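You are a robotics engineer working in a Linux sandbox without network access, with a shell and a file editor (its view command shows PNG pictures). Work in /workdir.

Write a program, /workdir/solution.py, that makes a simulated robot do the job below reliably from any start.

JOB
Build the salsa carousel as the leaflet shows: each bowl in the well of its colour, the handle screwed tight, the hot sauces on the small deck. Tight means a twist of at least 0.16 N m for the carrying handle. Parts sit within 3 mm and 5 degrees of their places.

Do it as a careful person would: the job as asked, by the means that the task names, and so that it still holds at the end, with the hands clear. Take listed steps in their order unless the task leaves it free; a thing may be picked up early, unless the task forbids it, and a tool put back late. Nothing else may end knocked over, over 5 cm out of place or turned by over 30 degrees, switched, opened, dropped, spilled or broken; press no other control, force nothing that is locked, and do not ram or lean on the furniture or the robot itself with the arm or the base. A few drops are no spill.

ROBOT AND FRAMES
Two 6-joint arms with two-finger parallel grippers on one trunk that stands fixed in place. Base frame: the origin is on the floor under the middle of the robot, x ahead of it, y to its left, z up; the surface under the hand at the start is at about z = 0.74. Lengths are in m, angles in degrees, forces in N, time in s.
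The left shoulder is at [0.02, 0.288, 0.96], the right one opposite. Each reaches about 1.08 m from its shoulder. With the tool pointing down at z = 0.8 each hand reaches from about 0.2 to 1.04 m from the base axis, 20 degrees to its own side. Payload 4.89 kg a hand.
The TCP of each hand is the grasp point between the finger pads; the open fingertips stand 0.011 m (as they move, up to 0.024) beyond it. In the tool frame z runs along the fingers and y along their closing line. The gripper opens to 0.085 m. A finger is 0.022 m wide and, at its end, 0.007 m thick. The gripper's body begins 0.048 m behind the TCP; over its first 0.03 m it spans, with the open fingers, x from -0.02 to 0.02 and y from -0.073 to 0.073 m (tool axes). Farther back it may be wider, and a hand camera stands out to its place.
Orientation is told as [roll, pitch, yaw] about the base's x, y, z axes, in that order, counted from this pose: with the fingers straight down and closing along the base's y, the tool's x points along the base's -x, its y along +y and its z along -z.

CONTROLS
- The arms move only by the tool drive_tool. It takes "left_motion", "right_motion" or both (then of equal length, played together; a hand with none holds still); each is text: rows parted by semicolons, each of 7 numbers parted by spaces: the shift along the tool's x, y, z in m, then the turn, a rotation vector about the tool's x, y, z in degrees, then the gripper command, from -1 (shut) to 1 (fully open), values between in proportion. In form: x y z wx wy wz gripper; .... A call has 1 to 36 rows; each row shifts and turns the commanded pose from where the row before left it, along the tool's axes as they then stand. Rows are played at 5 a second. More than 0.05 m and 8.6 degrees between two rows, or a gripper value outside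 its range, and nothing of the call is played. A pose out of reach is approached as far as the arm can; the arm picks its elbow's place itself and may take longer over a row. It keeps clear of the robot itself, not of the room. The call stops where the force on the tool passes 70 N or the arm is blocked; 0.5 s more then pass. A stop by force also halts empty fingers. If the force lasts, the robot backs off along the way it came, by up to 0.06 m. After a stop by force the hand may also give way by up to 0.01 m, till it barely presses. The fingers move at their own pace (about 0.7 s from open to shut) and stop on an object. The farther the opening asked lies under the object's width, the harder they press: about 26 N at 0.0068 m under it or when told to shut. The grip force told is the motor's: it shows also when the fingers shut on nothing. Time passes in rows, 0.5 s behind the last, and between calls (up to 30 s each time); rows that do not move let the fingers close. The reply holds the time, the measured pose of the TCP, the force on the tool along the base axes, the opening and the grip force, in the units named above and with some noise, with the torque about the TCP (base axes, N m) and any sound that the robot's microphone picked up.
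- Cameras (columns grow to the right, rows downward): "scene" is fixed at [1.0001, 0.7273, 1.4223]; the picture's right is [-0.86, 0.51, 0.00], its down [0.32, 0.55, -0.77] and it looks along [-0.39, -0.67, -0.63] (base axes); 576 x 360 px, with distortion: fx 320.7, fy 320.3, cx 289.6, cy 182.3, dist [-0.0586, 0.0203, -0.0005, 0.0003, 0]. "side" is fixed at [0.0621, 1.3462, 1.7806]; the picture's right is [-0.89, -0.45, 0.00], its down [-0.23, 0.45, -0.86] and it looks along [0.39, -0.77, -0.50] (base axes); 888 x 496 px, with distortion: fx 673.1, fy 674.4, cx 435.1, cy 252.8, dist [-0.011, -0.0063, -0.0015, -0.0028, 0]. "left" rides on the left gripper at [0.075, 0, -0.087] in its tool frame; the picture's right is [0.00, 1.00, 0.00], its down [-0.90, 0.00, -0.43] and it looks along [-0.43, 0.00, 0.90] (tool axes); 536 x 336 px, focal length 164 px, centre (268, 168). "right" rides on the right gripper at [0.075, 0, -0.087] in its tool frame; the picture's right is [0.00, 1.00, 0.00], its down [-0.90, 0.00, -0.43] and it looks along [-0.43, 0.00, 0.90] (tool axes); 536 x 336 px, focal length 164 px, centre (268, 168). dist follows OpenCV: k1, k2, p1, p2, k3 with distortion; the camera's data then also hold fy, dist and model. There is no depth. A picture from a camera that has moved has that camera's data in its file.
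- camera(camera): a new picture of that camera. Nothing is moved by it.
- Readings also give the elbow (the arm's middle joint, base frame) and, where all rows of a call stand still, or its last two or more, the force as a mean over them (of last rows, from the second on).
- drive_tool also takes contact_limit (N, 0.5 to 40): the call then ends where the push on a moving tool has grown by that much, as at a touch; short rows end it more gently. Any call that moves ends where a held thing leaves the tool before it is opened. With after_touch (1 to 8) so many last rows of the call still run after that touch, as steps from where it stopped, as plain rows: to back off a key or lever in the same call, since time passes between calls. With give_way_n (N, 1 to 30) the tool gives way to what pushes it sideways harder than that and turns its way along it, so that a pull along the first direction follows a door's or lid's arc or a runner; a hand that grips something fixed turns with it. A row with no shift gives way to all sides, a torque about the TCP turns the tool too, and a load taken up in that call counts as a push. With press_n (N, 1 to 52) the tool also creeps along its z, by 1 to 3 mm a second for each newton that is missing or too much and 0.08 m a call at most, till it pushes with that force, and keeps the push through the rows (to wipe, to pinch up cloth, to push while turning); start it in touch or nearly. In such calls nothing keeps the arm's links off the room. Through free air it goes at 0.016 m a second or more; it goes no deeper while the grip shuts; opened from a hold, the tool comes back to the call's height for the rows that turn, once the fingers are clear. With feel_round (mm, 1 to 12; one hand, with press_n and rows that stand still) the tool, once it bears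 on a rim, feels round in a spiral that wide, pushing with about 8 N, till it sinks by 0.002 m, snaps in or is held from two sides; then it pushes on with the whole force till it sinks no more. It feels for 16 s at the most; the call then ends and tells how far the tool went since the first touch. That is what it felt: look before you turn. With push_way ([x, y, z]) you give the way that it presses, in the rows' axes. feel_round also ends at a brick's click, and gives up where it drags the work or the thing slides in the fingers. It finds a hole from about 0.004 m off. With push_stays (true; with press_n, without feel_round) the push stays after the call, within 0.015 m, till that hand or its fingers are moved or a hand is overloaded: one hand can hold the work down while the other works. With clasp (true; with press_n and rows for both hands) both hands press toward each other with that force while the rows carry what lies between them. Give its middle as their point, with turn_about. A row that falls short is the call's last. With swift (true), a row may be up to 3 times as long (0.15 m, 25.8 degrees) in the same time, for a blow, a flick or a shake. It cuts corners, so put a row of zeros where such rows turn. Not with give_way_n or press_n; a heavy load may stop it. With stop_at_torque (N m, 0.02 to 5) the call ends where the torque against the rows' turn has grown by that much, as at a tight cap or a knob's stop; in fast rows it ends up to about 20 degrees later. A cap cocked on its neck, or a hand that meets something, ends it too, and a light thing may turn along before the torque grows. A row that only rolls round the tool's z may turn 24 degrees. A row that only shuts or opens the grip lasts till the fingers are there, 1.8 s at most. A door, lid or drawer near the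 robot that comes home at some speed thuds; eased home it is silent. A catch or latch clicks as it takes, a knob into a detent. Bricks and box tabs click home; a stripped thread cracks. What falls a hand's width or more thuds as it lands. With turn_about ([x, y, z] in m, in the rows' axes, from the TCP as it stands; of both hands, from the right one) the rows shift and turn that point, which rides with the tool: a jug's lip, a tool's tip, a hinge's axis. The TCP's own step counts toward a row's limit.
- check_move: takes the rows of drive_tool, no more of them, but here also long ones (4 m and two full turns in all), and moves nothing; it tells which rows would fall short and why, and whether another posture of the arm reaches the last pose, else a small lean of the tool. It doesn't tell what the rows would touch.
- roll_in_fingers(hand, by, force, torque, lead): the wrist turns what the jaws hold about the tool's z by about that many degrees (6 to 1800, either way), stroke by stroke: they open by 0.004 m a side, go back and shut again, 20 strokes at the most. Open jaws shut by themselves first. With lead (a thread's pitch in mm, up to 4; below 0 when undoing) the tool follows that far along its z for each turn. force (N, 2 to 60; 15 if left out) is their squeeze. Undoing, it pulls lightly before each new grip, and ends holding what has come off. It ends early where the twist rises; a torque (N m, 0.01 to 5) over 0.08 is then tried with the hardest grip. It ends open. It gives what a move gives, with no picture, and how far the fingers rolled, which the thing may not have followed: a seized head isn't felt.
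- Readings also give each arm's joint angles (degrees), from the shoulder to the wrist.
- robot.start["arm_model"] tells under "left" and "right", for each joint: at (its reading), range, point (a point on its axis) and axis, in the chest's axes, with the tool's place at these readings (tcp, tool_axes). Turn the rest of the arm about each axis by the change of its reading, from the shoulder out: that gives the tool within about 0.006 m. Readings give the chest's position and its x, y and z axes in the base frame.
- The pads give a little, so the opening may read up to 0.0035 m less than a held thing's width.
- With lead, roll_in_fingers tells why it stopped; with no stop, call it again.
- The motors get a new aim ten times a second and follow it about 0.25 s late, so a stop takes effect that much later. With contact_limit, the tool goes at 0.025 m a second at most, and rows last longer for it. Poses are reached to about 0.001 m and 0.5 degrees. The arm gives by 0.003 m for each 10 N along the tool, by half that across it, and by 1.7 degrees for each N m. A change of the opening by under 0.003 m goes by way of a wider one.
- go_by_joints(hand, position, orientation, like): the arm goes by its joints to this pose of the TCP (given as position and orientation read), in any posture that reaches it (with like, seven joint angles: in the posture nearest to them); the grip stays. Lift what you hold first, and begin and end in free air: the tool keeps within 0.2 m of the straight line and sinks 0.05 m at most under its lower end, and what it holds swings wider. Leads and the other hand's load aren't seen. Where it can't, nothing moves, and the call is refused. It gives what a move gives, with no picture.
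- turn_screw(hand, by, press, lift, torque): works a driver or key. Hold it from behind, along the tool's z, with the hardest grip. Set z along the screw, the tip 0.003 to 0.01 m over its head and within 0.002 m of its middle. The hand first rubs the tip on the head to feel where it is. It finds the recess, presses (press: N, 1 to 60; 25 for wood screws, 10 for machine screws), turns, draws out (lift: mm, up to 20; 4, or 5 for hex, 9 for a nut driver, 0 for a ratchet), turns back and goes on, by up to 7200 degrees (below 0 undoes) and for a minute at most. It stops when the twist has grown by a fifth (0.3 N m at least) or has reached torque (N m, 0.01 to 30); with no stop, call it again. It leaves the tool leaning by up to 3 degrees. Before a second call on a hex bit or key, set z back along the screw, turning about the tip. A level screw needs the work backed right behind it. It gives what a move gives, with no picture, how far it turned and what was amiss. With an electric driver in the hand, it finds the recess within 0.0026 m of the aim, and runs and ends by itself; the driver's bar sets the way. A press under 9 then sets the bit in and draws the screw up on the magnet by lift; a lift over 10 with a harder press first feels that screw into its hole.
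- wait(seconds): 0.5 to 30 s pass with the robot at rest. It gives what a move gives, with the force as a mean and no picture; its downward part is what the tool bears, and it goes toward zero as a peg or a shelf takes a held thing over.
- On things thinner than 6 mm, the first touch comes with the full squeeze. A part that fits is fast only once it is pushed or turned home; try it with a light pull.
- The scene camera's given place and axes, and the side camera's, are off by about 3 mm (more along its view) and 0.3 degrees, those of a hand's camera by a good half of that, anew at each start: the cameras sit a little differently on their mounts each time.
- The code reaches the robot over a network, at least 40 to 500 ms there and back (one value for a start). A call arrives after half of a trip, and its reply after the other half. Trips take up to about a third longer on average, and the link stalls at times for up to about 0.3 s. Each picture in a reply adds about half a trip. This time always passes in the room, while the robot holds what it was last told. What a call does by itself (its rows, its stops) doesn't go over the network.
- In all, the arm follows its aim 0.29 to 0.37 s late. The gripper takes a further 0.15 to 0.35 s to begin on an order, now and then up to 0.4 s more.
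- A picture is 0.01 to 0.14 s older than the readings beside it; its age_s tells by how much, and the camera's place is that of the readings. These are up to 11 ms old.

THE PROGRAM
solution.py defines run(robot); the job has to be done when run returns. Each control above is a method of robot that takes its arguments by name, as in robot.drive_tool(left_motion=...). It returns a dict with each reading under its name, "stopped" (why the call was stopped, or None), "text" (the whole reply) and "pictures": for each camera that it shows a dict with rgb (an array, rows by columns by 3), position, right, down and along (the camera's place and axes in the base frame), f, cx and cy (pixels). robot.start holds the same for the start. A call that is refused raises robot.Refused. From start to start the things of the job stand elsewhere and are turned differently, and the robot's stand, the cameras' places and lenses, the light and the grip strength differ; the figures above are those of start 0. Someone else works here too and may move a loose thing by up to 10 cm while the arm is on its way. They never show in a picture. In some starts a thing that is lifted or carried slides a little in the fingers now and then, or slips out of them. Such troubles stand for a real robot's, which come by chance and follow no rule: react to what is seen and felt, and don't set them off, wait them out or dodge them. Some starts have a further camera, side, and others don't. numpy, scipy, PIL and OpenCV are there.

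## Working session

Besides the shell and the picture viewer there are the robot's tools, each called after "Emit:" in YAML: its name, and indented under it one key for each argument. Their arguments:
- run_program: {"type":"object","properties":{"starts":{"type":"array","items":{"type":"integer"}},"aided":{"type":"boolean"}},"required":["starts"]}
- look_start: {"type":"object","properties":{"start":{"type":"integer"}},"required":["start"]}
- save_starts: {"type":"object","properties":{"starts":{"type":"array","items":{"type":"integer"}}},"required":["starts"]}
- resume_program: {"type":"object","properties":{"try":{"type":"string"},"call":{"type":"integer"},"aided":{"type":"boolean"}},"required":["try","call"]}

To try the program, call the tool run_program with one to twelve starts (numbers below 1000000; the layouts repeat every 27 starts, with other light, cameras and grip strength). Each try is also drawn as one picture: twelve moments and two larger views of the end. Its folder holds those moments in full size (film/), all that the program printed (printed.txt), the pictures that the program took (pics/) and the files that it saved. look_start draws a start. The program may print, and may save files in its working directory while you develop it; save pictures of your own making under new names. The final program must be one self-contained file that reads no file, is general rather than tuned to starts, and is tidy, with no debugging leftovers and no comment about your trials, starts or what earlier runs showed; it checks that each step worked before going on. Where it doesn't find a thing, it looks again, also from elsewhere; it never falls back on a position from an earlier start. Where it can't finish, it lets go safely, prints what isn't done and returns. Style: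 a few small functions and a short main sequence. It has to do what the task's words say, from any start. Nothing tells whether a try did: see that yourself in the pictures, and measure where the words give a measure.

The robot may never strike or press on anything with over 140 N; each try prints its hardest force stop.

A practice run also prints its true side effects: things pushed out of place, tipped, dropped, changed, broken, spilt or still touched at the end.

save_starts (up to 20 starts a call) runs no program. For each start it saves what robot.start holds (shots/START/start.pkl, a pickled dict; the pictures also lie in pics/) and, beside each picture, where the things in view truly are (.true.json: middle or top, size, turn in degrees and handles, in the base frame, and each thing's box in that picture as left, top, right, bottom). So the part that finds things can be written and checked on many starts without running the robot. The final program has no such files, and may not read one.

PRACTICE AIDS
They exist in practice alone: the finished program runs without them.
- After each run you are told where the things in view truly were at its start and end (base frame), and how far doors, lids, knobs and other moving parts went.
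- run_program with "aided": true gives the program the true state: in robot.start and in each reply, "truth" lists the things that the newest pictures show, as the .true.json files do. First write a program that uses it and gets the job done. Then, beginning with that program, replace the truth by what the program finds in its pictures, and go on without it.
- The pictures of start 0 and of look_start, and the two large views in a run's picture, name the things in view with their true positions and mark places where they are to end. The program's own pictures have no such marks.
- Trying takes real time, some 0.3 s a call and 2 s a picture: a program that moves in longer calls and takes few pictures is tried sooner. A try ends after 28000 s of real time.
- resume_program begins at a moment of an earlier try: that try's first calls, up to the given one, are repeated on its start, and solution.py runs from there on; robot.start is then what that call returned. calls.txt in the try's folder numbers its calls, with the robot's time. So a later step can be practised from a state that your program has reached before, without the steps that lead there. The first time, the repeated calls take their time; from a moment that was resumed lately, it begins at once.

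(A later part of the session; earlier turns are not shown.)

```bash
cd /workdir && ls && wc -l src/*.py && cat build.sh && cat dev/log.py && cat dev/ed.py
```

```text
build.sh
dev
log.txt
pics
runs
shots
solution.py
src
start0
view
  263 src/10_shapes.py
   56 src/20_body.py
  202 src/30_views.py
  225 src/40_search.py
  105 src/50_hands.py
  177 src/60_plans.py
   78 src/70_looks.py
  202 src/80_handling.py
   33 src/90_job.py
 1341 total
#!/bin/bash
# ./build.sh            -> solution.py (final form) and dev/sol.py
# ./build.sh extra.py   -> solution.py with dev/extra.py appended (practice logging)
cd /workdir
cat src/*.py | sed -e :a -e '/^\n*$/{$d;N;ba' -e '}' > dev/sol.py
if [ "$1" != "none" ]; then cp dev/sol.py solution.py; for f in "$@"; do cat dev/$f >> solution.py; done; fi


# ================= practice logging (not part of the final program)
import pickle, time, traceback, builtins
np.set_printoptions(suppress=True, precision=1, linewidth=200)
_LOG = open('log.txt', 'w'); _SHOTS = []; _STATE = {}; _T0 = time.time()
def log(*a): builtins.print('%4d %5.0f' % (_STATE.get('n', 0), _STATE.get('clock', 0)), *a, file=_LOG, flush=True)
def print(*a): builtins.print(*a); log('PRINT', *a)
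class _Spy:
    def __init__(s, robot): s._r = robot; s.start = robot.start; s.Refused = robot.Refused; _STATE['read'] = dict(robot.start)
    def __getattr__(s, name):
        def call(**k):
            _STATE['n'] = _STATE.get('n', 0) + 1
            try: r = getattr(s._r, name)(**k)
            except s.Refused as e: log('REFUSED', name, str(e)[:300]); raise
            if name == 'camera':
                p = dict(r['pictures'][k['camera']]); p['cam'] = k['camera']; p['truth'] = r.get('truth'); p['n'] = _STATE['n']
                p['read'] = {a: b for a, b in _STATE['read'].items() if a.startswith(('left_', 'right_'))}
                p['rgb'] = cv2.imencode('.png', np.asarray(p['rgb'], np.uint8))[1]
                sc = _STATE.get('scene'); p['parts'] = sc and [(q.pose, q.found, q.built_in) for q in sc.parts]
                p['mounts'] = {h.side: (h.camera.mount, h.camera.table_colour) for h in _STATE.get('hands', ())}
                p['furniture'] = sc and sc.table and [[(b.pose, b.size) for b in g] for g in ([sc.table], sc.boards, sc.walls)]
                _SHOTS.append(p); log('  picture', len(_SHOTS) - 1, k['camera'])
                if r.get('truth'): _STATE['truth'] = [t for q in _SHOTS[-3:] for t in q['truth'] or []]
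            elif name == 'check_move':
                if 'short' in r['text'] or not _STATE.get('cm'): log('  check', {a: b for a, b in r.items() if a not in ('truth',)}); _STATE['cm'] = 1
            else:
                _STATE['read'].update(r); _STATE['clock'] = r['clock']; h = k.get('hand') or ('left' if 'left_motion' in k else 'right')
                rows = np.array([[float(v) for v in x.split()] for x in k.get(h + '_motion', '0 0 0 0 0 0 0').split(';')])
                extra = {a: b for a, b in r.items() if a not in ('stopped', 'text', 'clock', 'truth', 'pictures', 'chest position', 'chest axes') and not a.startswith(('left_', 'right_')) and 'joints allow' not in a}
                log(' ', h[0], name[:5], '%dx %.0fmm' % (len(rows), np.linalg.norm(rows[:, :3], axis=1).sum() * 1000), {a: b for a, b in k.items() if 'motion' not in a} or '', np.array(r[h + '_position']) * 1000, np.array(r[h + '_orientation']),
                    'F', np.array(r[h + '_ft_force']), 'Tz', r[h + '_ft_torque'][2], 'w', r[h + '_width'], r[h + '_grip_force'], r['stopped'] or '', extra or '')
            return r
        return call
def _trace(name):
    f = globals()[name]
    def g(*a, **k):
        log(name.upper(), *[x.kind.name if isinstance(x, Part) else x.side for x in a if isinstance(x, (Part, Hand))])
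        return f(*a, **k)
    globals()[name] = g
for _n in ('sweep', 'pick_up', 'set_down', 'set_aside', 'insert', 'tighten', 'locate', 'recover', 'draw_foot_near', 'inspect', 'turn_over'):
    if _n in globals(): _trace(_n)
def _err(p):
    names = {'foot': 'carousel foot', 'hot sauce': 'hot sauce bottle'}
    T = [t for t in _STATE.get('truth', []) if t['name'].replace('salsa ', '') == names.get(p.kind.name, p.kind.name)]
    if not T: return ''
    t = min(T[::-1], key=lambda t: round(length(p.middle - t['centre']), 2)); return 'TRUE err %s tilt %s' % ((p.middle - t['centre']) * 1000, t['tilt'])
def _show(p): return '%-15s' % p.kind.name + (' %s lean %.1f %s' % (p.base * 1000, lean(p.pose), _err(p)) if p.found else ' LOST')
_init, _hinit, _search, _best = Scene.__init__, Hand.__init__, Scene.search, best_fit
def _i(s): _init(s); _STATE['scene'] = s
def _hi(s, *a): _hinit(s, *a); _STATE.setdefault('hands', []).append(s)
def _s(s, *a, **k):
    lost = [p for p in s.parts if not p.found]; _STATE['quiet'] = 1; _search(s, *a, **k); _STATE['quiet'] = 0
    for p in lost: log('  search', _show(p))
def best_fit(guesses, views, *a, **k):
    q, score = _best(guesses, views, *a, **k)
    if not _STATE.get('quiet'): log('    fit', _show(replace(q, found=True)), 'moved', (q.base - guesses[0].base) * 1000, 'sup %.2f' % score, len(views), 'views')
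    return q, score
Scene.__init__, Hand.__init__, Scene.search = _i, _hi, _s
_run = run
def run(robot):
    try: _STATE['out'] = _run(_Spy(robot)); globals().get('_after', lambda r: 0)(_Spy(robot))
    except Exception: print(traceback.format_exc()[-1200:])
    finally:
        pickle.dump(_SHOTS, open('shots.pkl', 'wb')); print('END calls', _STATE['n'], 'pics', len(_SHOTS), 'real %.0f cpu %.0f' % (time.time() - _T0, time.process_time()))
def sub(p,*pairs):
    p='/workdir/'+p; s=open(p).read()
    for a,b in zip(pairs[::2],pairs[1::2]):
        assert s.count(a)>=1,a
        s=s.replace(a,b)
    open(p,'w').write(s)
def between(p,a,b,new):
    p='/workdir/'+p; s=open(p).read(); i=s.index(a); j=s.index(b,i+1) if b else len(s)
    open(p,'w').write(s[:i]+new+s[j:])
```

```bash
cd /workdir && cat src/00*.py 2>/dev/null; cat src/10_shapes.py src/20_body.py
```

```text
"""Builds the salsa carousel in the leaflet's order.

Every part is a solid of revolution. Its outline serves to find it in the hand cameras' pictures,
to measure how it lies in the fingers, and to keep the arms clear of it.
"""
import contextlib
import itertools
from dataclasses import dataclass, field, replace
from functools import cached_property, lru_cache, partial

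import cv2
import numpy as np
from scipy.optimize import least_squares
from scipy.spatial.distance import cdist
from scipy.spatial.transform import Rotation

MM = 0.001
TABLE = 0.74
BOARD = 0.01
HOVER = TABLE + 0.185  # above all that stands on the table
OPEN = 0.085
UP = np.array([0.0, 0.0, 1.0])
FINGERS_DOWN = np.diag([-1.0, 1.0, -1.0])


class Trouble(Exception):
    """A step did not work, but may when tried again."""


class NoGrasp(Trouble):
    """No grip serves both where the part lies and where it is to go."""


class Impossible(Exception):
    """The job can't be finished."""


# ---------------------------------------------------------------- poses

def frame(position=(0, 0, 0), axes=np.eye(3)):
    pose = np.eye(4)
    pose[:3, :3], pose[:3, 3] = axes, position
    return pose


def turn(order, degrees):
    return Rotation.from_euler(order, degrees, degrees=True).as_matrix()


def outward(pose, points):
    """Points of a frame, or of each of many frames, in the outer frame."""
    origin = pose[:3, 3] if pose.ndim == 2 else pose[..., None, :3, 3]
    return np.asarray(points) @ pose[..., :3, :3].swapaxes(-1, -2) + origin


def inward(pose, points):
    return (np.asarray(points) - pose[:3, 3]) @ pose[:3, :3]


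def shifted(pose, step):
    return frame(step) @ pose


def length(vectors):
    return np.sqrt(np.einsum("...i,...i", vectors, vectors))


def unit(vectors):
    return vectors / np.maximum(length(vectors), 1e-9)[..., None]


def compass(degrees):
    angle = np.radians(degrees)
    return np.stack([np.cos(angle), np.sin(angle), 0 * angle], -1)


def bearing(vector):
    return np.degrees(np.arctan2(vector[1], vector[0]))


def lean(pose, away_from=UP):
    return np.degrees(np.arccos(np.clip(pose[..., :3, 2] @ away_from, -1, 1)))


def angle_between(pose, other):
    return np.degrees(np.arccos(np.clip((pose[..., :3, :3] * other[..., :3, :3]).sum((-1, -2)) / 2 - 0.5, -1, 1)))


def swing(start, end):
    """The shortest turn from one direction to another."""
    return Rotation.from_rotvec(unit(np.cross(start, end)) * np.arccos(np.clip(start @ end, -1, 1)))


def spins(step):
    return np.array([frame(axes=turn("z", angle)) for angle in range(0, 360, step)])


# ---------------------------------------------------------------- the parts

@dataclass(eq=False)
class Kind:
    """A kind of part; all its measures are in mm."""
    name: str
    outline: list       # (radius, height), from the underside out, up and in again
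    colours: list       # (colour, radius, height) of circles that show that colour from most sides
    grip: tuple         # width, and height of the fingers' lowest corner
    leans: tuple        # the angles from upright at which it may rest
    stripes: tuple = ()  # (radius, height) of printed borders
    wells: dict = field(default_factory=dict)  # name: bearing
    well_circle: float = 0
    well_outline: tuple = ()

    @cached_property
    def radius(self):
        return max(r for r, _ in self.outline) * MM

    @cached_property
    def height(self):
        return max(z for _, z in self.outline) * MM

    @cached_property
    def distances(self):
        """Signed distance from the outline, on a half-millimetre grid with a border of 20 mm."""
        solid = np.zeros((int(self.height * 2000) + 81, int(self.radius * 2000) + 41), np.uint8)
        cv2.fillPoly(solid, [np.int32(np.array(self.outline) * 2 + (0, 40))], 1)
        outside, inside = (cv2.distanceTransform(s, cv2.DIST_L2, 5) for s in (1 - solid, solid))
        return (outside - np.maximum(inside - 1, 0)) / 2000

    def seat(self, well):
        return (compass(self.wells[well]) * self.well_circle + UP * self.well_outline[-1][1]) * MM


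def bowl(colour):
    outline = [(0, 0), (18.3, 0), (20.5, 5), (26.5, 19), (28, 36.5), (24, 21), (18, 4.5), (0, 4.5)]
    return Kind(f"{colour} bowl", outline, [(colour, 21, 27)], (57, 16), (0, 22, 75, 180))


FOOT = Kind("foot", [(0, 0), (80, 0), (80, 19.5), (76, 24), (4.7, 24), (4.7, 152), (3.8, 153), (3.8, 167), (0, 167)],
            [("slate", 65, 20), ("slate", 30, 20)], (9.4, 35), (0,))
RING = Kind("bearing ring", [(5.5, 0), (25, 0), (25, 10), (5.5, 10), (5.5, 0)],
            [("white", 16, 10)], (50, 2), (0, 16))
LARGE_DECK = Kind("large deck", [(5.5, 0), (110, 0), (109.5, 14), (20, 14), (20, 36), (5.5, 36), (5.5, 0)],
                  [("wood", 36, 14)], (40, 16.5), (0,), (), {"yellow": 45, "blue": 135, "red": 225, "green": 315},
                  78, ((30.3, 14.3), (23, 14), (0, 8)))
BOWLS = {colour: bowl(colour) for colour in ("blue", "yellow", "green", "red")}
SPACER = Kind("spacer tube", [(5.5, 0), (11.8, 0), (11.8, 49.7), (5.5, 49.7), (5.5, 0)],
              [("black", 6, 12), ("black", 6, 40)], (24, 22), (0, 90))
SMALL_DECK = Kind("small deck", [(5.5, 0), (65, 0), (65, 14), (12.5, 14), (12.5, 34), (5.5, 34), (5.5, 0)],
                  [("wood", 24, 14), ("wood", 56, 14)], (25, 16.5), (0,), (),
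                  {"first": 30, "second": 150, "third": 270}, 43, ((16.5, 14), (0, 4)))
HANDLE = Kind("carrying handle", [(0, 0), (11.5, 0), (11.5, 16), (8.6, 25), (8.6, 66), (15.7, 74), (15.7, 91.5),
                                  (12, 96.3), (0, 96.3)], [("brown", 3, 35), ("brown", 8, 82)], (31.5, 68), (0, 87))
BOTTLE = Kind("hot sauce", [(0, 0), (14.5, 0), (15, 14), (14.7, 54), (12.5, 63), (6.5, 73), (6.2, 84), (8, 84),
                            (8, 96), (0, 96)], [("red", 9, 60), ("green", 3, 91)], (30, 30), (0, 90),
              ((15, 16), (15, 21), (15, 47), (15, 52)))


@dataclass(eq=False)
class Part:
    """A part and its pose: the origin lies in the middle of its underside, z runs along its axis."""
    kind: Kind
    pose: np.ndarray = None
    found: bool = False
    built_in: bool = False

    @property
    def base(self):
        return self.pose[:3, 3]

    @property
    def middle(self):
        return outward(self.pose, UP * self.kind.height / 2)

    def distance(self, points):
        local, grid = inward(self.pose, points), self.kind.distances
        row, column = local[..., 2] * 2000 + 40.5, np.hypot(local[..., 0], local[..., 1]) * 2000 + 0.5
        near_row, near_column = np.clip(row, 0, grid.shape[0] - 1), np.minimum(column, grid.shape[1] - 1)
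        beyond = np.hypot(row - near_row, column - near_column) / 2000
        return grid[near_row.astype(int), near_column.astype(int)] + beyond


@dataclass
class Box:
    """A block that spans its size from the pose's origin."""
    pose: np.ndarray
    size: tuple

    def distance(self, points):
        half = np.array(self.size) / 2
        beyond = abs(inward(self.pose, points) - half) - abs(half)
        return length(np.maximum(beyond, 0)) + np.minimum(beyond.max(-1), 0)


def circle(radius, height):
    """Points on a circle round z, with their radial directions and their tangents."""
    radial = compass(np.linspace(0, 360, int(np.clip(radius / MM * 1.3, 12, 48)), endpoint=False))
    return radial * radius + UP * height, radial, np.cross(UP, radial)


def revolved_edges(outline, eye, stripes=()):
    """Yields (points, tangents) of the creases, stripes and silhouette that face the eye."""
    corners = np.array(outline) * MM
    ways = unit(np.diff(corners, axis=0))
    for (radius, height), before, after in zip(corners[1:], ways, ways[1:]):
        points, radial, tangents = circle(radius, height)
        one, other = (((radial * way[1] - UP * way[0]) * (eye - points)).sum(1) > 0 for way in (before, after))
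        shown = one | other if before @ after < 0.65 else one ^ other
        yield points[shown], tangents[shown]
    for radius, height in np.reshape(stripes, (-1, 2)) * MM:
        points, radial, tangents = circle(radius, height)
        shown = (radial * unit(eye - points)).sum(1) > 0.3
        yield points[shown], tangents[shown]
    for start, end, way in zip(corners, corners[1:], ways):
        count = int(length(end - start) / 0.005 + 0.5)
        if way[1] < 0.2 or not count:
            continue
        cosine = (start[0] + way[0] / way[1] * (eye[2] - start[1])) / max(length(eye[:2]), 1e-6)
        along = start + np.outer((np.arange(count) + 0.5) / count, end - start)
        for side in (-1, 1) if abs(cosine) < 0.95 else ():
            radial = compass(bearing(eye) + side * np.degrees(np.arccos(cosine)))
            yield along @ np.array([radial, UP]), np.tile(radial * way[0] + UP * way[1], (count, 1))


def edges(part, eye):
    """Points and tangents, in the part's frame, of the edges that it shows to an eye."""
    kind, eye = part.kind, inward(part.pose, eye)
    found = list(revolved_edges(kind.outline, eye, kind.stripes))
    for well in kind.wells:
        middle = kind.seat(well) * (1, 1, 0)
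        for radius, height in kind.well_outline[:-1]:
            points, _, tangents = circle(radius * MM, height * MM)
            found.append((points + middle, tangents))
    return tuple(np.concatenate(column) for column in zip(*found))


def patches(part):
    """Yields (colour, points) for the part's coloured areas."""
    for colour, radius, height in part.kind.colours:
        yield colour, outward(part.pose, circle(radius * MM, height * MM)[0][::2])
    for colour in part.kind.wells.keys() & BOWLS.keys():
        yield colour, outward(part.pose, part.kind.seat(colour) + circle(0.012, 0.003)[0][::3])


def shell(part):
    """Points all over the part's surface."""
    corners = np.array(part.kind.outline) * MM
    rings = [np.linspace(a, b, int(length(b - a) / 0.015) + 1, endpoint=False) for a, b in zip(corners, corners[1:])]
    return outward(part.pose, np.concatenate([circle(*ring)[0] for ring in np.concatenate(rings)]))


def hidden(points, eye, parts):
    """Which of the points lie behind one of the parts, seen from the eye."""
    rays, blocked = unit(eye - points), np.zeros(len(points), bool)
    for part in parts:
        offset = part.middle - points
        nearest = np.maximum((offset * rays).sum(1), 0)[:, None] * rays
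        near = length(offset - nearest) < np.hypot(part.kind.radius, part.kind.height / 2)
        if near.any():
            steps = np.cumsum(np.linspace(1.2, 7, 45))[:, None, None] * MM
            blocked[near] |= (part.distance(points[near] + steps * rays[near]) < -0.7 * MM).any(0)
    return blocked


# ---------------------------------------------------------------- the robot's body

SHOULDERS = {"left": np.array([0.06, 0.42, 0.96]), "right": np.array([0.06, -0.42, 0.96])}
LINK_RADIUS = 0.045
CAMERA_PLACE = np.array([0.075, 0, -0.087])


def fingertip(width):
    """How far the fingertips stand beyond the TCP at this opening."""
    return np.sqrt(0.05715 ** 2 - (width / 2 - 0.005) ** 2) - 0.0321


def beads(start, end, radius):
    """Balls (x, y, z, radius) that fill a rounded bar."""
    count = int(length(np.subtract(end, start)) / radius) + 2
    return np.c_[np.linspace(start, end, count), np.full(count, radius)]


@lru_cache(None)
def hand_balls(opening):
    """The gripper with its camera as balls in the tool frame."""
    half, tip = opening / 2 / MM, fingertip(opening) / MM
    knuckle = (55 + half / 5, -64 - half / 1.8)
    links = [((half + 3.7, tip - 3.5), (half + 3.7, tip - 35), 3.9, (-7.5, 0, 7.5)),
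             ((half + 7, tip - 22), (half + 8, tip - 45), 6.5, (-5, 5)),
             ((half + 8, tip - 43), (half + 25, tip - 51), 7, (-6, 6)),
             ((half + 8, tip - 45), (13, -77), 6.5, (-13, 0, 13)),
             ((half + 25, tip - 51), knuckle, 7, (-7, 7))]
    bars = [((x, side * a[0], a[1]), (x, side * b[0], b[1]), radius)
            for a, b, radius, across in links for x in across for side in (-1, 1)]
    bars += [((x, -14, -55), (x, 14, -55), 7) for x in (-12, 0, 12)]
    bars += [((0, -25, -78), (0, 25, -78), 22), ((0, 0, -103), (0, 0, -150), 38), ((-44, 0, -100), (-44, 0, -115), 16),
             ((40, 0, -125), (75, 0, -110), 14), ((82, -8, -101), (82, 8, -101), 19)]
    return np.concatenate([beads(*bar) for bar in bars]) * MM


def posture(side, poses):
    """For tool poses: the middles of the balls that fill the arm, and the strain, infinite where out of reach."""
    inner, along = 1 if side == "right" else -1, poses[..., :3, 2]
    shoulder, wrist = SHOULDERS[side], poses[..., :3, 3] - 0.242 * along
    out = wrist - shoulder
    slew = np.arctan2(out[..., 1], out[..., 0]) - inner * np.arcsin(np.minimum(0.127 / length(out[..., :2]), 1))
    across = compass(np.degrees(slew) + 90)
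    ahead, sideways = unit(np.cross(along, across)), abs((across * along).sum(-1))
    forearm_end = wrist - 0.1 * ahead - 0.127 * inner * across
    stretch, chord = length(forearm_end - shoulder), unit(forearm_end - shoulder)
    halfway = (stretch / 2 + 0.0135 / stretch)[..., None]
    elbow = shoulder + chord * halfway + np.cross(chord, across) * np.sqrt(np.maximum(0.425 ** 2 - halfway ** 2, 0))
    bars = [(wrist + 0.07 * along, wrist - 0.02 * along, 4), (wrist, wrist - 0.12 * ahead, 4),
            (wrist - 0.1 * ahead, forearm_end - 0.025 * inner * across, 5), (forearm_end, elbow, 9)]
    roll = np.degrees(np.arctan2((ahead * poses[..., :3, 1]).sum(-1), -(ahead * poses[..., :3, 0]).sum(-1)))
    loads = np.array([0.27 / stretch, (stretch / 0.805) ** 3, abs(roll) / 165, sideways / 0.9])
    strain = np.where(loads.max(0) < 1, 3 * (loads ** 6).sum(0), np.inf)
    return np.concatenate([np.linspace(a, b, count, axis=-2) for a, b, count in bars], -2), strain
```

```bash
cd /workdir && cat src/50_hands.py src/60_plans.py
```

```text
# ---------------------------------------------------------------- moving a hand

class Hand:
    def __init__(self, robot, side, readings):
        self.robot, self.side, self.readings = robot, side, readings
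        self.camera, self.other, self.opening = Camera(), None, OPEN
        self.held, self.hold = None, None

    def read(self, name):
        return np.array(self.readings[f"{self.side}_{name}"])

    @property
    def pose(self):
        return frame(self.read("position"), turn("xyz", self.read("orientation")) @ FINGERS_DOWN)

    @property
    def balls(self):
        own, arm = hand_balls(float(self.read("width"))), posture(self.side, self.pose)[0]
        return np.r_[np.c_[outward(self.pose, own[:, :3]), own[:, 3]], np.insert(arm, 3, LINK_RADIUS, axis=1)]

    def picture(self):
        picture = self.robot.camera(camera=self.side)["pictures"][self.side]
        return View(picture, self.camera, np.r_[self.balls, self.other.balls])

    def rows(self, poses):
        steps = np.linalg.inv([self.pose, *poses[:-1]]) @ poses
        rows = np.c_[steps[:, :3, 3], Rotation.from_matrix(steps[:, :3, :3]).as_rotvec(degrees=True)]
        text = "; ".join(" ".join(f"{value:.5f}" for value in (*row, 2 * self.opening / OPEN - 1)) for row in rows)
        return {f"{self.side}_motion": text}

    def command(self, control, **arguments):
        """Calls one of the robot's controls; tells why it stopped early, if it did."""
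        try:
            self.readings.update(getattr(self.robot, control)(**arguments))
        except self.robot.Refused as refusal:
            raise Trouble(f"the robot refused a move: {refusal}") from refusal
        for hand in (self, self.other):
            hand.follow_load()
        return self.readings["stopped"]

    def follow_load(self):
        part = self.held
        if part:
            part.pose = self.pose @ self.hold
            if self.read("width") < 0.4 * part.kind.grip[0] * MM or self.read("grip_force") < 5:
                self.held, part.found = None, False
                raise Trouble(f"the {part.kind.name} slipped out of the fingers")

    def drive(self, poses, **options):
        for first in range(0, len(poses), 36):
            chunk = np.array(poses[first:first + 36])
            stopped = self.command("drive_tool", **self.rows(chunk), **options)
            if stopped or "press_n" not in options and length((self.pose - chunk[-1])[:3, 3]) > 0.02:
                return stopped or "the arm fell short"
        return None

    def can_follow(self, poses):
        every = len(poses) // 36 + 1
        try:
            reply = self.robot.check_move(**self.rows(poses[::-every][::-1]))
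        except self.robot.Refused:
            return False
        return "fall short" not in reply["text"]

    def go_straight(self, goal, step=0.01, **options):
        return self.drive(path(coordinates(self.pose), coordinates(goal, near=self.pose), step=step), **options)

    def feel_to(self, goal, limit=4):
        """Moves slowly; tells whether a touch ended the move."""
        return bool(self.go_straight(goal, 0.005, contact_limit=limit))

    def settle(self, goal):
        for _ in range(6):
            miss = (goal - self.pose)[:3, 3]
            if length(miss * (1, 1, 0.3)) < 0.5 * MM and angle_between(goal, self.pose) < 0.4:
                return
            self.go_straight(shifted(goal, -0.2 * miss), 0.005)

    def set_opening(self, opening):
        self.opening = min(opening, OPEN)
        self.drive([self.pose])


def coordinates(pose, near=None):
    """A tool pose as position, swing from the vertical and yaw; the yaw lies within half a turn of near's."""
    tip = swing(-UP, pose[:3, 2])
    yaw, about = bearing(tip.inv().apply(-pose[:3, 0])), 0 if near is None else coordinates(near)[5]
    return np.r_[pose[:3, 3], tip.as_rotvec(degrees=True)[:2], about + (yaw - about + 180) % 360 - 180]


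def tool_pose(x, y, z, about_x=0, about_y=0, yaw=0):
    tip = Rotation.from_rotvec((about_x, about_y, 0), degrees=True).as_matrix()
    return frame((x, y, z), tip @ turn("z", yaw) @ FINGERS_DOWN)


def path(*stations, step):
    """Tool poses, a row apart, through stations given as coordinates."""
    poses = []
    for start, end in zip(stations, stations[1:]):
        way = end - start
        count = int(max(length(way[:3]) / step, (length(way[3:5]) + abs(way[5])) / min(400 * step, 8))) + 1
        poses += [tool_pose(*station) for station in np.linspace(start, end, count + 1)[1:]]
    return np.array(poses)


# ---------------------------------------------------------------- choosing poses and routes

GRIP_TILTS = (0, 15, 25, 35, 45, 60, 75, 90, -15, -30, -45, -60, -75, -90)
FINGER_ROOM = 0.016


def clearance(scene, hand, poses, opening, part=None, hold=None):
    """For tool poses: the least gap of hand, arm and held part from the walls, the other parts and the other arm."""
    balls, links = hand_balls(opening), posture(hand.side, poses)[0]
    if hold is not None:
        balls = np.r_[balls, np.insert(shell(Part(part.kind, hold))[::2], 3, 0, axis=1)]
    middles, other = outward(poses, balls[:, :3]), hand.other.balls
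    other = other[(other[:, 3] > 0.01) | (np.arange(len(other)) % 15 == 0)]

    def from_other_arm(points):
        return (cdist(points.reshape(-1, 3), other[:, :3]) - other[:, 3]).min(1).reshape(points.shape[:-1])

    gaps = [scene.distance(middles, part) - balls[:, 3], from_other_arm(middles[:, ::3]) - balls[::3, 3] - 0.03,
            np.minimum(scene.distance(links, part), scene.floor_distance(links)) - LINK_RADIUS - 0.015,
            from_other_arm(links) - LINK_RADIUS - 0.03]
    return np.concatenate(gaps, 1).min(1)


def risk(gaps):
    return np.where(gaps > 1.5 * MM, 0.04 / np.clip(gaps, MM, 0.04), np.inf)


def hover(pose, opening, part=None, hold=None):
    """The pose, raised till the hand and what it holds are above the things on the table."""
    balls = hand_balls(opening)
    lowest = (outward(pose, balls[:, :3])[..., 2] - balls[:, 3]).min(-1)
    if hold is not None:
        lowest = np.minimum(lowest, outward(pose, shell(Part(part.kind, hold)))[..., 2].min(-1))
    raised = pose.copy()
    raised[..., 2, 3] += np.maximum(HOVER - lowest, 0)
    return raised


def shaft_costs(scene, hand, poses, part, rise):
    """What it costs to come straight down on the part to these tool poses, and to leave the same way."""
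    opening, costs = part.kind.grip[0] * MM + FINGER_ROOM, (lean(poses, -UP) / 35) ** 2
    costs += np.maximum(*(posture(hand.side, shifted(poses, UP * height))[1] for height in (0, rise)))
    gaps = np.where(np.isfinite(costs), 1.0, 0.0)
    for height in rise * np.array([0, 0.12, 0.3, 0.6, 1]):
        left = gaps > 0
        gaps[left] = np.minimum(gaps[left], clearance(scene, hand, shifted(poses[left], UP * height), opening, part))
    return costs + risk(gaps)


def grips(kind):
    """Tool poses in the part's frame, by tilt and by spin; the fingers close across the part's axis."""
    (width, low), poses = np.array(kind.grip) * MM, []
    for tilt in GRIP_TILTS:
        axes = turn("y", -tilt) @ FINGERS_DOWN
        corner = (0.01 - fingertip(width)) * axes[2, 2] + 0.011 * abs(axes[0, 2])
        poses.append(spins(15) @ frame(UP * (low + corner) - 0.01 * axes[:, 2], axes))
    return np.array(poses)


def finger_lifts(scene, part, poses):
    """How far each grasp must be raised so that the hand clears the table, the boards and the part itself."""
    width, lifts = part.kind.grip[0] * MM, np.full(len(poses), np.inf)
    wide, shut = hand_balls(width + FINGER_ROOM), hand_balls(width)
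    for lift in np.linspace(0, min(part.kind.height / 2, 0.01), 6):
        left = np.flatnonzero(np.isinf(lifts) & (lean(poses, -UP) < 80))
        raised = shifted(poses[left], UP * lift)
        gaps = [(distance(outward(raised, balls[:, :3])) - balls[:, 3]).min(1) for distance, balls in
                ((scene.floor_distance, wide), (scene.floor_distance, shut), (part.distance, wide))]
        lifts[left[np.min(gaps, 0) > 1.4 * MM]] = lift
    return lifts


def rise_from(pose):
    return max(HOVER - pose[2, 3], 0.04)


def choose_grasps(scene, hands, part, goal, spin_step, failed=()):
    """Yields (hand, grip), the best first, that serve both to pick the part up and to set it on its goal."""
    options, choices = grips(part.kind), []
    flat = options.reshape(-1, 4, 4)
    lifts = finger_lifts(scene, part, part.pose @ flat)
    usable, picks = np.isfinite(lifts), part.pose @ flat
    picks[usable, 2, 3] += lifts[usable]
    for hand in hands:
        placing = shaft_costs(scene, hand, goal @ flat, part, rise_from(goal))
        placing = placing.reshape(len(options), -1, spin_step // 15).min(1, keepdims=True).repeat(360 // spin_step, 1)
        costs = placing.ravel() + 3 * lifts / min(part.kind.height / 2, 0.01)
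        costs[usable] += shaft_costs(scene, hand, picks[usable], part, rise_from(part.pose))
        costs += sum(6 * (angle_between(picks, pose) < 40) for pose in failed)
        costs += 4 * length(part.base - SHOULDERS[hand.side])
        choices += [(cost, hand, pick) for cost, pick in zip(costs, picks) if np.isfinite(cost)]
    for _, hand, pick in sorted(choices, key=lambda choice: choice[0]):
        yield hand, np.linalg.inv(part.pose) @ pick


def choose_placings(scene, hand, goal, spin_step):
    """The goal's spins, the best first, at which the hand can set down what it holds."""
    poses = goal @ spins(spin_step)
    tools = poses @ np.linalg.inv(hand.hold)
    costs = shaft_costs(scene, hand, tools, hand.held, rise_from(goal)) + angle_between(tools, hand.pose) / 200
    return [poses[number] for number in np.argsort(costs) if np.isfinite(costs[number])]


def routes(scene, hand, goal):
    """Yields lists of stations from the hand to the goal, the plainest first."""
    start, near, home = coordinates(hand.pose), coordinates(goal, near=hand.pose), coordinates(parking(scene, hand))
    for end in (near, near - (0, 0, 0, 0, 0, np.sign(near[5] - start[5]) * 360)):
        yield start, end
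        yield start, np.r_[start[:3], end[3:]], end
        yield start, np.r_[end[:3], start[3:]], end
        for height in max(start[2], end[2]) + np.array([0, 0.05, 0.1]):
            over_start, over_end = (np.r_[station[:2], height, station[3:]] for station in (start, end))
            middle = (over_start + over_end) / 2
            yield start, over_start, over_end, end
            yield start, middle - (0.12, 0, 0, 0, 0, 0), end
            yield start, over_start, np.r_[home[:2], height, 0, 0, middle[5]], over_end, end


def find_route(scene, hand, goal):
    """Poses along the roomiest route that the arm can follow, or None."""
    def gaps(poses):
        return clearance(scene, hand, poses, float(hand.read("width")), hand.held, hand.hold if hand.held else None)

    at_ends, options = gaps(np.array([hand.pose, goal])).min(), []
    for stations in routes(scene, hand, goal):
        poses = path(*stations, step=0.02)
        strain = posture(hand.side, poses)[1]
        gap = gaps(poses).min() if np.isfinite(strain[np.argmax(np.isfinite(strain)):]).all() else -1
        if gap > min(at_ends - 0.004, 0.01):
            options.append((len(poses) + 3000 * max(min(at_ends - 0.004, 0.03) - gap, 0), stations))
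    for _, stations in sorted(options, key=lambda option: option[0])[:5]:
        poses = path(*stations, step=0.025 if hand.held else 0.04)
        if hand.can_follow(poses):
            return poses
    return None


def travel(scene, hand, goal):
    """Takes the hand through free air to the goal; tells whether there was a way."""
    poses = find_route(scene, hand, goal)
    stopped = poses is not None and hand.drive(poses)
    if stopped:
        raise Trouble(f"the {hand.side} arm was stopped on its way: {stopped}")
    return poses is not None


def parking(scene, hand):
    front, wall = scene.table.pose[:2, 3]
    return tool_pose(0.36, max(wall + 0.25, -0.4) if hand.side == "right" else 0.45, 1.08)


def park(scene, hand):
    goal = parking(scene, hand)
    if length((goal - hand.pose)[:3, 3]) > 0.02 and not travel(scene, hand, goal):
        raise Trouble(f"the {hand.side} arm found no way out of the work")


@lru_cache(None)
def viewpoints():
    """Tool poses whose camera has the origin in the middle of the picture's free part."""
    tips = [(0, 0)] + [tuple(compass(way)[:2] * angle) for angle in (20, 35, 50) for way in range(0, 360, 30)]
    return np.array([tool_pose(0, 0, 0, *tip, yaw) @ frame(-CAMERA_PLACE - UP * distance)
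                     for distance in (0.28, 0.33, 0.4) for tip in tips for yaw in range(-150, 151, 30)])


def look_at(scene, hand, target, preference):
    """A picture of the target from the best reachable viewpoint, as a list; preference gives costs for tool poses."""
    poses = shifted(viewpoints(), target)
    costs = posture(hand.side, poses)[1] + preference(poses) + 12 * length(outward(poses, CAMERA_PLACE[None])[:, 0] - target)
    usable = np.isfinite(costs) & (hover(poses, OPEN)[:, 2, 3] < poses[:, 2, 3] + 0.005)
    poses, costs = poses[usable], costs[usable] + risk(clearance(scene, hand, poses[usable], OPEN) - 0.01)
    for number in np.argsort(costs)[:18:3]:
        if np.isfinite(costs[number]) and travel(scene, hand, poses[number]):
            return [hand.picture()]
    return []
```

```bash
cd /workdir && cat src/70_looks.py src/80_handling.py src/90_job.py
```

```text
# ---------------------------------------------------------------- looking round

def first_look(hands):
    """Pictures from high above the furniture, whose place isn't known yet."""
    views = [hand.picture() for hand in hands]
    for hand in hands:
        beside = hand.pose[1, 3] + (0.16 if hand.side == "left" else 0.06)
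        for yaw in (70, 0, -70):
            if hand.go_straight(tool_pose(0.7, beside, 1.07, yaw=yaw), 0.04):
                raise Trouble(f"the {hand.side} arm was stopped on its way")
            views.append(hand.picture())
    return views


def sweep(scene, hands, yaws=(-60, 0, 60)):
    """Pictures of the whole table, each free hand taking its own side."""
    views, yaws = [], itertools.cycle(yaws)
    for hand in (hand for hand in hands if not hand.held):
        park(scene, hand.other)
        for column, across in enumerate((0.68, 0.88, 1.08) if hand.side == "left" else (0.12, 0.3, 0.5)):
            for deep in (0.06, 0.2, 0.34, 0.5)[::(-1) ** column]:
                wish = tool_pose(0, 0, 0, yaw=next(yaws))
                target = outward(scene.table.pose, (deep, across, 0))
                if scene.distance(target[None], *scene.parts)[0] > 0:
                    views += look_at(scene, hand, target, lambda poses: angle_between(poses, wish) / 15)
    return views


def survey(scene, hands):
    views = first_look(hands)
    scene.map_furniture(Mosaic(views))
    views += sweep(scene, hands)
    calibrate([hand.camera for hand in hands], views, scene.table)
    mosaic = Mosaic(views)
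    scene.map_furniture(mosaic)
    scene.search(mosaic)
    locate(scene, hands, *scene.parts)


def inspect(scene, hand, points, count):
    """Pictures of the points from different sides, past the other arm."""
    target, views, in_the_way = points.mean(0), [], hand.other.balls

    def preference(poses):
        eyes, which = np.unique(outward(poses, CAMERA_PLACE[None])[:, 0].round(3), axis=0, return_inverse=True)
        costs = np.array([15 * behind_balls(points, eye, in_the_way).mean() for eye in eyes])[which.ravel()]
        costs += sum(np.maximum(8 - lean(poses, unit(target - view.eye)) / 6, 0) for view in views)
        return costs + abs(lean(poses, -UP) - 40) / 25 + angle_between(poses, hand.pose) / 80

    for _ in range(count):
        views += look_at(scene, hand, target, preference)
    return views


def nearest_free(hands, point):
    return min((hand for hand in hands if not hand.held), key=lambda hand: length(point - SHOULDERS[hand.side]))


def locate(scene, hands, *needed):
    """Looks for missing parts where they were last seen, then for those that are needed all over the table."""
    def search(views):
        mosaic = Mosaic(views)
        scene.search(mosaic)
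        scene.search(mosaic, TABLE + np.array([22, 34, 44, 52, 70, 122, 134, 160]) * MM)

    for part in scene.parts:
        if not part.found and part.pose is not None:
            hand = nearest_free(hands, part.base)
            park(scene, hand.other)
            search(inspect(scene, hand, part.base * (1, 1, 0) + circle(0.1, TABLE + 0.05)[0], 4))
    for yaws in ((-60, 0, 60), (100, 30, -30, -100)):
        if not all(part.found for part in needed):
            search(sweep(scene, hands, yaws))
    for part in needed:
        if not part.found:
            raise Impossible(f"the {part.kind.name} is nowhere to be seen")


# ---------------------------------------------------------------- handling a part

@dataclass
class Place:
    """Where a part is to go."""
    pose: callable          # gives the pose from what is known by now
    depth: float = 0.012    # how far above that the part first meets its guide
    spin_step: int = 15     # the part may be turned by multiples of this


def pick_up(scene, hands, part, place, failed):
    """Takes the part with a grip that also suits its place; gives the hand that holds it."""
    for hand in hands:
        park(scene, hand)
    opening = part.kind.grip[0] * MM + FINGER_ROOM
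    for hand, grip in itertools.islice(choose_grasps(scene, hands, part, place.pose(), place.spin_step, failed), 8):
        if travel(scene, hand, hover(part.pose @ grip, opening)):
            break
    else:
        raise NoGrasp(f"no way was found to take the {part.kind.name} to its place")
    planned, neighbours, views = part.middle, scene.others(), [hand.picture()]
    for height in (0.035, 0):
        scene.confirm(views[-1:], planned, part)
        scene.measure(part, views[-1:])
        if scene.others() != neighbours or length(part.middle - planned) > 0.006:
            raise Trouble(f"the {part.kind.name} or a thing near it has been moved")
        grasp, hand.opening = part.pose @ grip, opening
        if not height:
            hand.settle(shifted(grasp, UP * 0.035))
        if hand.feel_to(shifted(grasp, UP * height)) and (hand.pose - grasp)[2, 3] > 0.002:
            failed.append(grasp)
            raise Trouble(f"the hand met something on its way to the {part.kind.name}")
        views += [hand.picture()] if height else []
    hand.set_opening(0)
    if abs(hand.read("width") - part.kind.grip[0] * MM) > 0.005:
        failed.append(grasp)
        hand.set_opening(opening)
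        part.found = False
        raise Trouble(f"the fingers missed the {part.kind.name}")
    hand.held, hand.hold, part.built_in = part, np.linalg.inv(hand.pose) @ part.pose, False
    hand.go_straight(shifted(hand.pose, UP * 0.02), 0.005)
    rise(hand)
    return hand


def rise(hand):
    hand.go_straight(hover(hand.pose, float(hand.read("width")), hand.held, hand.hold if hand.held else None), 0.02)


def let_go(hand):
    hand.held = None
    hand.set_opening(hand.read("width") + FINGER_ROOM)
    hand.go_straight(shifted(hand.pose, UP * 0.045))
    rise(hand)
    hand.set_opening(OPEN)


def measure_load(scene, hand, views):
    """Finds how the held part lies in the fingers by now."""
    part, others = hand.held, scene.others(hand.held)
    fitted, score = best_fit([part], views, others)
    if score < 0.52:
        slides = [hand.pose @ frame((0, 0, 0.01), turn("y", angle)) @ frame((0, 0, -0.01)) @ hand.hold
                  for angle in (0, -20, 20)]
        guesses = [Part(part.kind, shifted(pose, -UP * sag)) for pose in slides for sag in (0, 0.008, 0.018, 0.03)]
        fitted, score = best_fit(guesses, views, others)
    if score < 0.4:
        raise Trouble(f"the {part.kind.name} can't be made out in the fingers")
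    part.pose, hand.hold = fitted.pose, np.linalg.inv(hand.pose) @ fitted.pose


def insert(hand, goal, depth):
    """Lowers the held part along its guide, feeling round where it catches; tells whether it got home."""
    home, axis = goal @ np.linalg.inv(hand.hold), goal[:3, 2]

    def height():
        return (hand.pose - home)[:3, 3] @ axis

    hand.go_straight(shifted(home, axis * max(height(), depth + 0.01)))
    if hand.feel_to(shifted(home, axis * (depth + 0.005))):
        return False
    hand.settle(shifted(home, axis * (depth + 0.004)))
    step, catches = 0.009, 0
    while catches < 3:
        aim = max(height() - step, -0.002)
        touched, step = hand.feel_to(shifted(home, axis * aim)), 0.015 if height() > depth - 0.015 else 0.03
        if height() < 0.002 and (touched or aim <= -0.002):
            return True
        if touched or height() > aim + 0.003:
            catches += 1
            hand.drive([hand.pose] * 2, press_n=8, feel_round=3, push_way=(-axis @ hand.pose[:3, :3]).tolist())
            home = shifted(hand.pose, -axis * height())
    return height() < 0.002


def in_the_way(scene, part, goal):
    return [other for other in scene.others(part) if not other.built_in
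            and length((shell(other) - goal[:3, 3])[:, :2]).min() < part.kind.radius + 0.01]


def set_down(scene, hand, place):
    """Brings the held part over its place, has the other hand's camera check both, and puts it there."""
    part = hand.held
    for _ in range(4):
        planned = place.pose()
        goals = [] if in_the_way(scene, part, planned) else choose_placings(scene, hand, planned, place.spin_step)
        tools = ((goal, hover(goal @ np.linalg.inv(hand.hold), OPEN, part, hand.hold)) for goal in goals[:6])
        goal = next((goal for goal, tool in tools if travel(scene, hand, tool)), None)
        if goal is None:
            break
        before, watched = part.pose, np.r_[shell(part)[::9], shell(Part(part.kind, goal))[::9]]
        views = inspect(scene, hand.other, watched, 2) + [hand.picture()]
        measure_load(scene, hand, views)
        scene.measure_carousel(views)
        scene.confirm(views, goal[:3, 3], part)
        if len(scene.others()) < len(scene.parts):
            locate(scene, (hand, hand.other), *scene.parts)
            continue
        goal = place.pose() @ np.linalg.inv(planned) @ goal
        if length((place.pose() - planned)[:3, 3]) > 0.008 or angle_between(before, part.pose) > 8:
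            continue
        if insert(hand, goal, place.depth):
            let_go(hand)
            views = [hand.picture(), hand.other.picture()]
            scene.measure_carousel(views)
            part.found = scene.measure(part, views)
            return
        rise(hand)
    raise Trouble(f"the {part.kind.name} did not go into its place")


def set_aside(scene, hands, part, failed=()):
    spot = next(iter(scene.free_spots(part)), None)
    if spot is None:
        raise Impossible(f"there is no room to set the {part.kind.name} aside")
    holder = next((hand for hand in hands if hand.held is part), None)
    place = Place(lambda: spot)
    set_down(scene, holder or pick_up(scene, hands, part, place, list(failed)), place)


def recover(scene, hands):
    """Leaves both hands empty and above the table, having put down what they held."""
    for hand in hands:
        with contextlib.suppress(Trouble):
            rise(hand)
            if hand.held:
                set_aside(scene, hands, hand.held)
        with contextlib.suppress(Trouble):
            if hand.held:
                hand.feel_to(shifted(hand.pose, UP * (TABLE - shell(hand.held)[:, 2].min())))
                hand.held.found = False
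                let_go(hand)
        hand.set_opening(OPEN)


def sits(part, goal):
    either_way_up = part.kind in (RING, SPACER)
    tipped = lean(part.pose, goal[:3, 2])
    return length(part.middle - Part(part.kind, goal).middle) < 2.7 * MM and (tipped < 4.5 or either_way_up and tipped > 175)


def build_in(scene, hands, part, place):
    """Brings the part to its place, trying again till the pictures show it there."""
    failed = []
    for _ in range(9):
        try:
            locate(scene, hands, *scene.parts)
            part.built_in = sits(part, place.pose())
            if part.built_in:
                return
            for other in in_the_way(scene, part, place.pose()):
                set_aside(scene, hands, other)
            try:
                set_down(scene, pick_up(scene, hands, part, place, failed), place)
            except NoGrasp:
                set_aside(scene, hands, part, failed)
        except Trouble as trouble:
            print(f"Trying again: {trouble}.")
            recover(scene, hands)
    raise Impossible(f"the {part.kind.name} could not be brought to its place")


def tighten(scene, hands):
    handle = scene.handle
    hand = nearest_free(hands, handle.base)
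    park(scene, hand.other)
    grasps = handle.pose @ grips(HANDLE)[0]
    grasp = grasps[np.argmin(posture(hand.side, grasps)[1])]
    hand.opening = HANDLE.grip[0] * MM + FINGER_ROOM
    if not travel(scene, hand, shifted(grasp, UP * 0.04)):
        raise Impossible("the handle can't be reached from above")
    hand.settle(shifted(grasp, UP * 0.035))
    hand.feel_to(grasp)
    hand.settle(grasp)
    for _ in range(4):
        if hand.command("roll_in_fingers", hand=hand.side, by=1080, force=15, torque=0.3, lead=1.25):
            break
    let_go(hand)
    handle.pose = scene.on_rod(0.154)
    scene.measure(handle, inspect(scene, hand, shell(handle)[::5], 2))


# ---------------------------------------------------------------- the job

def leaflet_steps(scene, hands):
    """The work in the leaflet's order, as (what, action)."""
    def threaded(part, height, spin_step=15):
        place = Place(partial(scene.on_rod, height * MM), FOOT.height - height * MM, spin_step)
        return f"the {part.kind.name} on the rod", partial(build_in, scene, hands, part, place)

    def in_well(part, deck, well):
        place = Place(lambda: deck.pose @ frame(deck.kind.seat(well)))
        return f"the {part.kind.name} in the {well} well", partial(build_in, scene, hands, part, place)

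    return [threaded(scene.ring, 24), threaded(scene.large_deck, 34),
            *(in_well(part, scene.large_deck, colour) for colour, part in scene.bowls.items()),
            threaded(scene.spacer, 70), threaded(scene.small_deck, 120, 120), threaded(scene.handle, 162.5),
            ("the handle screwed tight", partial(tighten, scene, hands)),
            *(in_well(part, scene.small_deck, well) for well, part in zip(SMALL_DECK.wells, scene.bottles))]


def run(robot):
    readings, scene = dict(robot.start), Scene()
    left, right = hands = Hand(robot, "left", readings), Hand(robot, "right", readings)
    left.other, right.other = right, left
    steps = leaflet_steps(scene, hands)
    try:
        survey(scene, hands)
        while steps:
            steps[0][1]()
            steps.pop(0)
        print("The carousel is built.")
    except (Trouble, Impossible) as reason:
        recover(scene, hands)
        print(f"Stopped, as {reason}. Not done: {'; '.join(what for what, _ in steps)}.")
```

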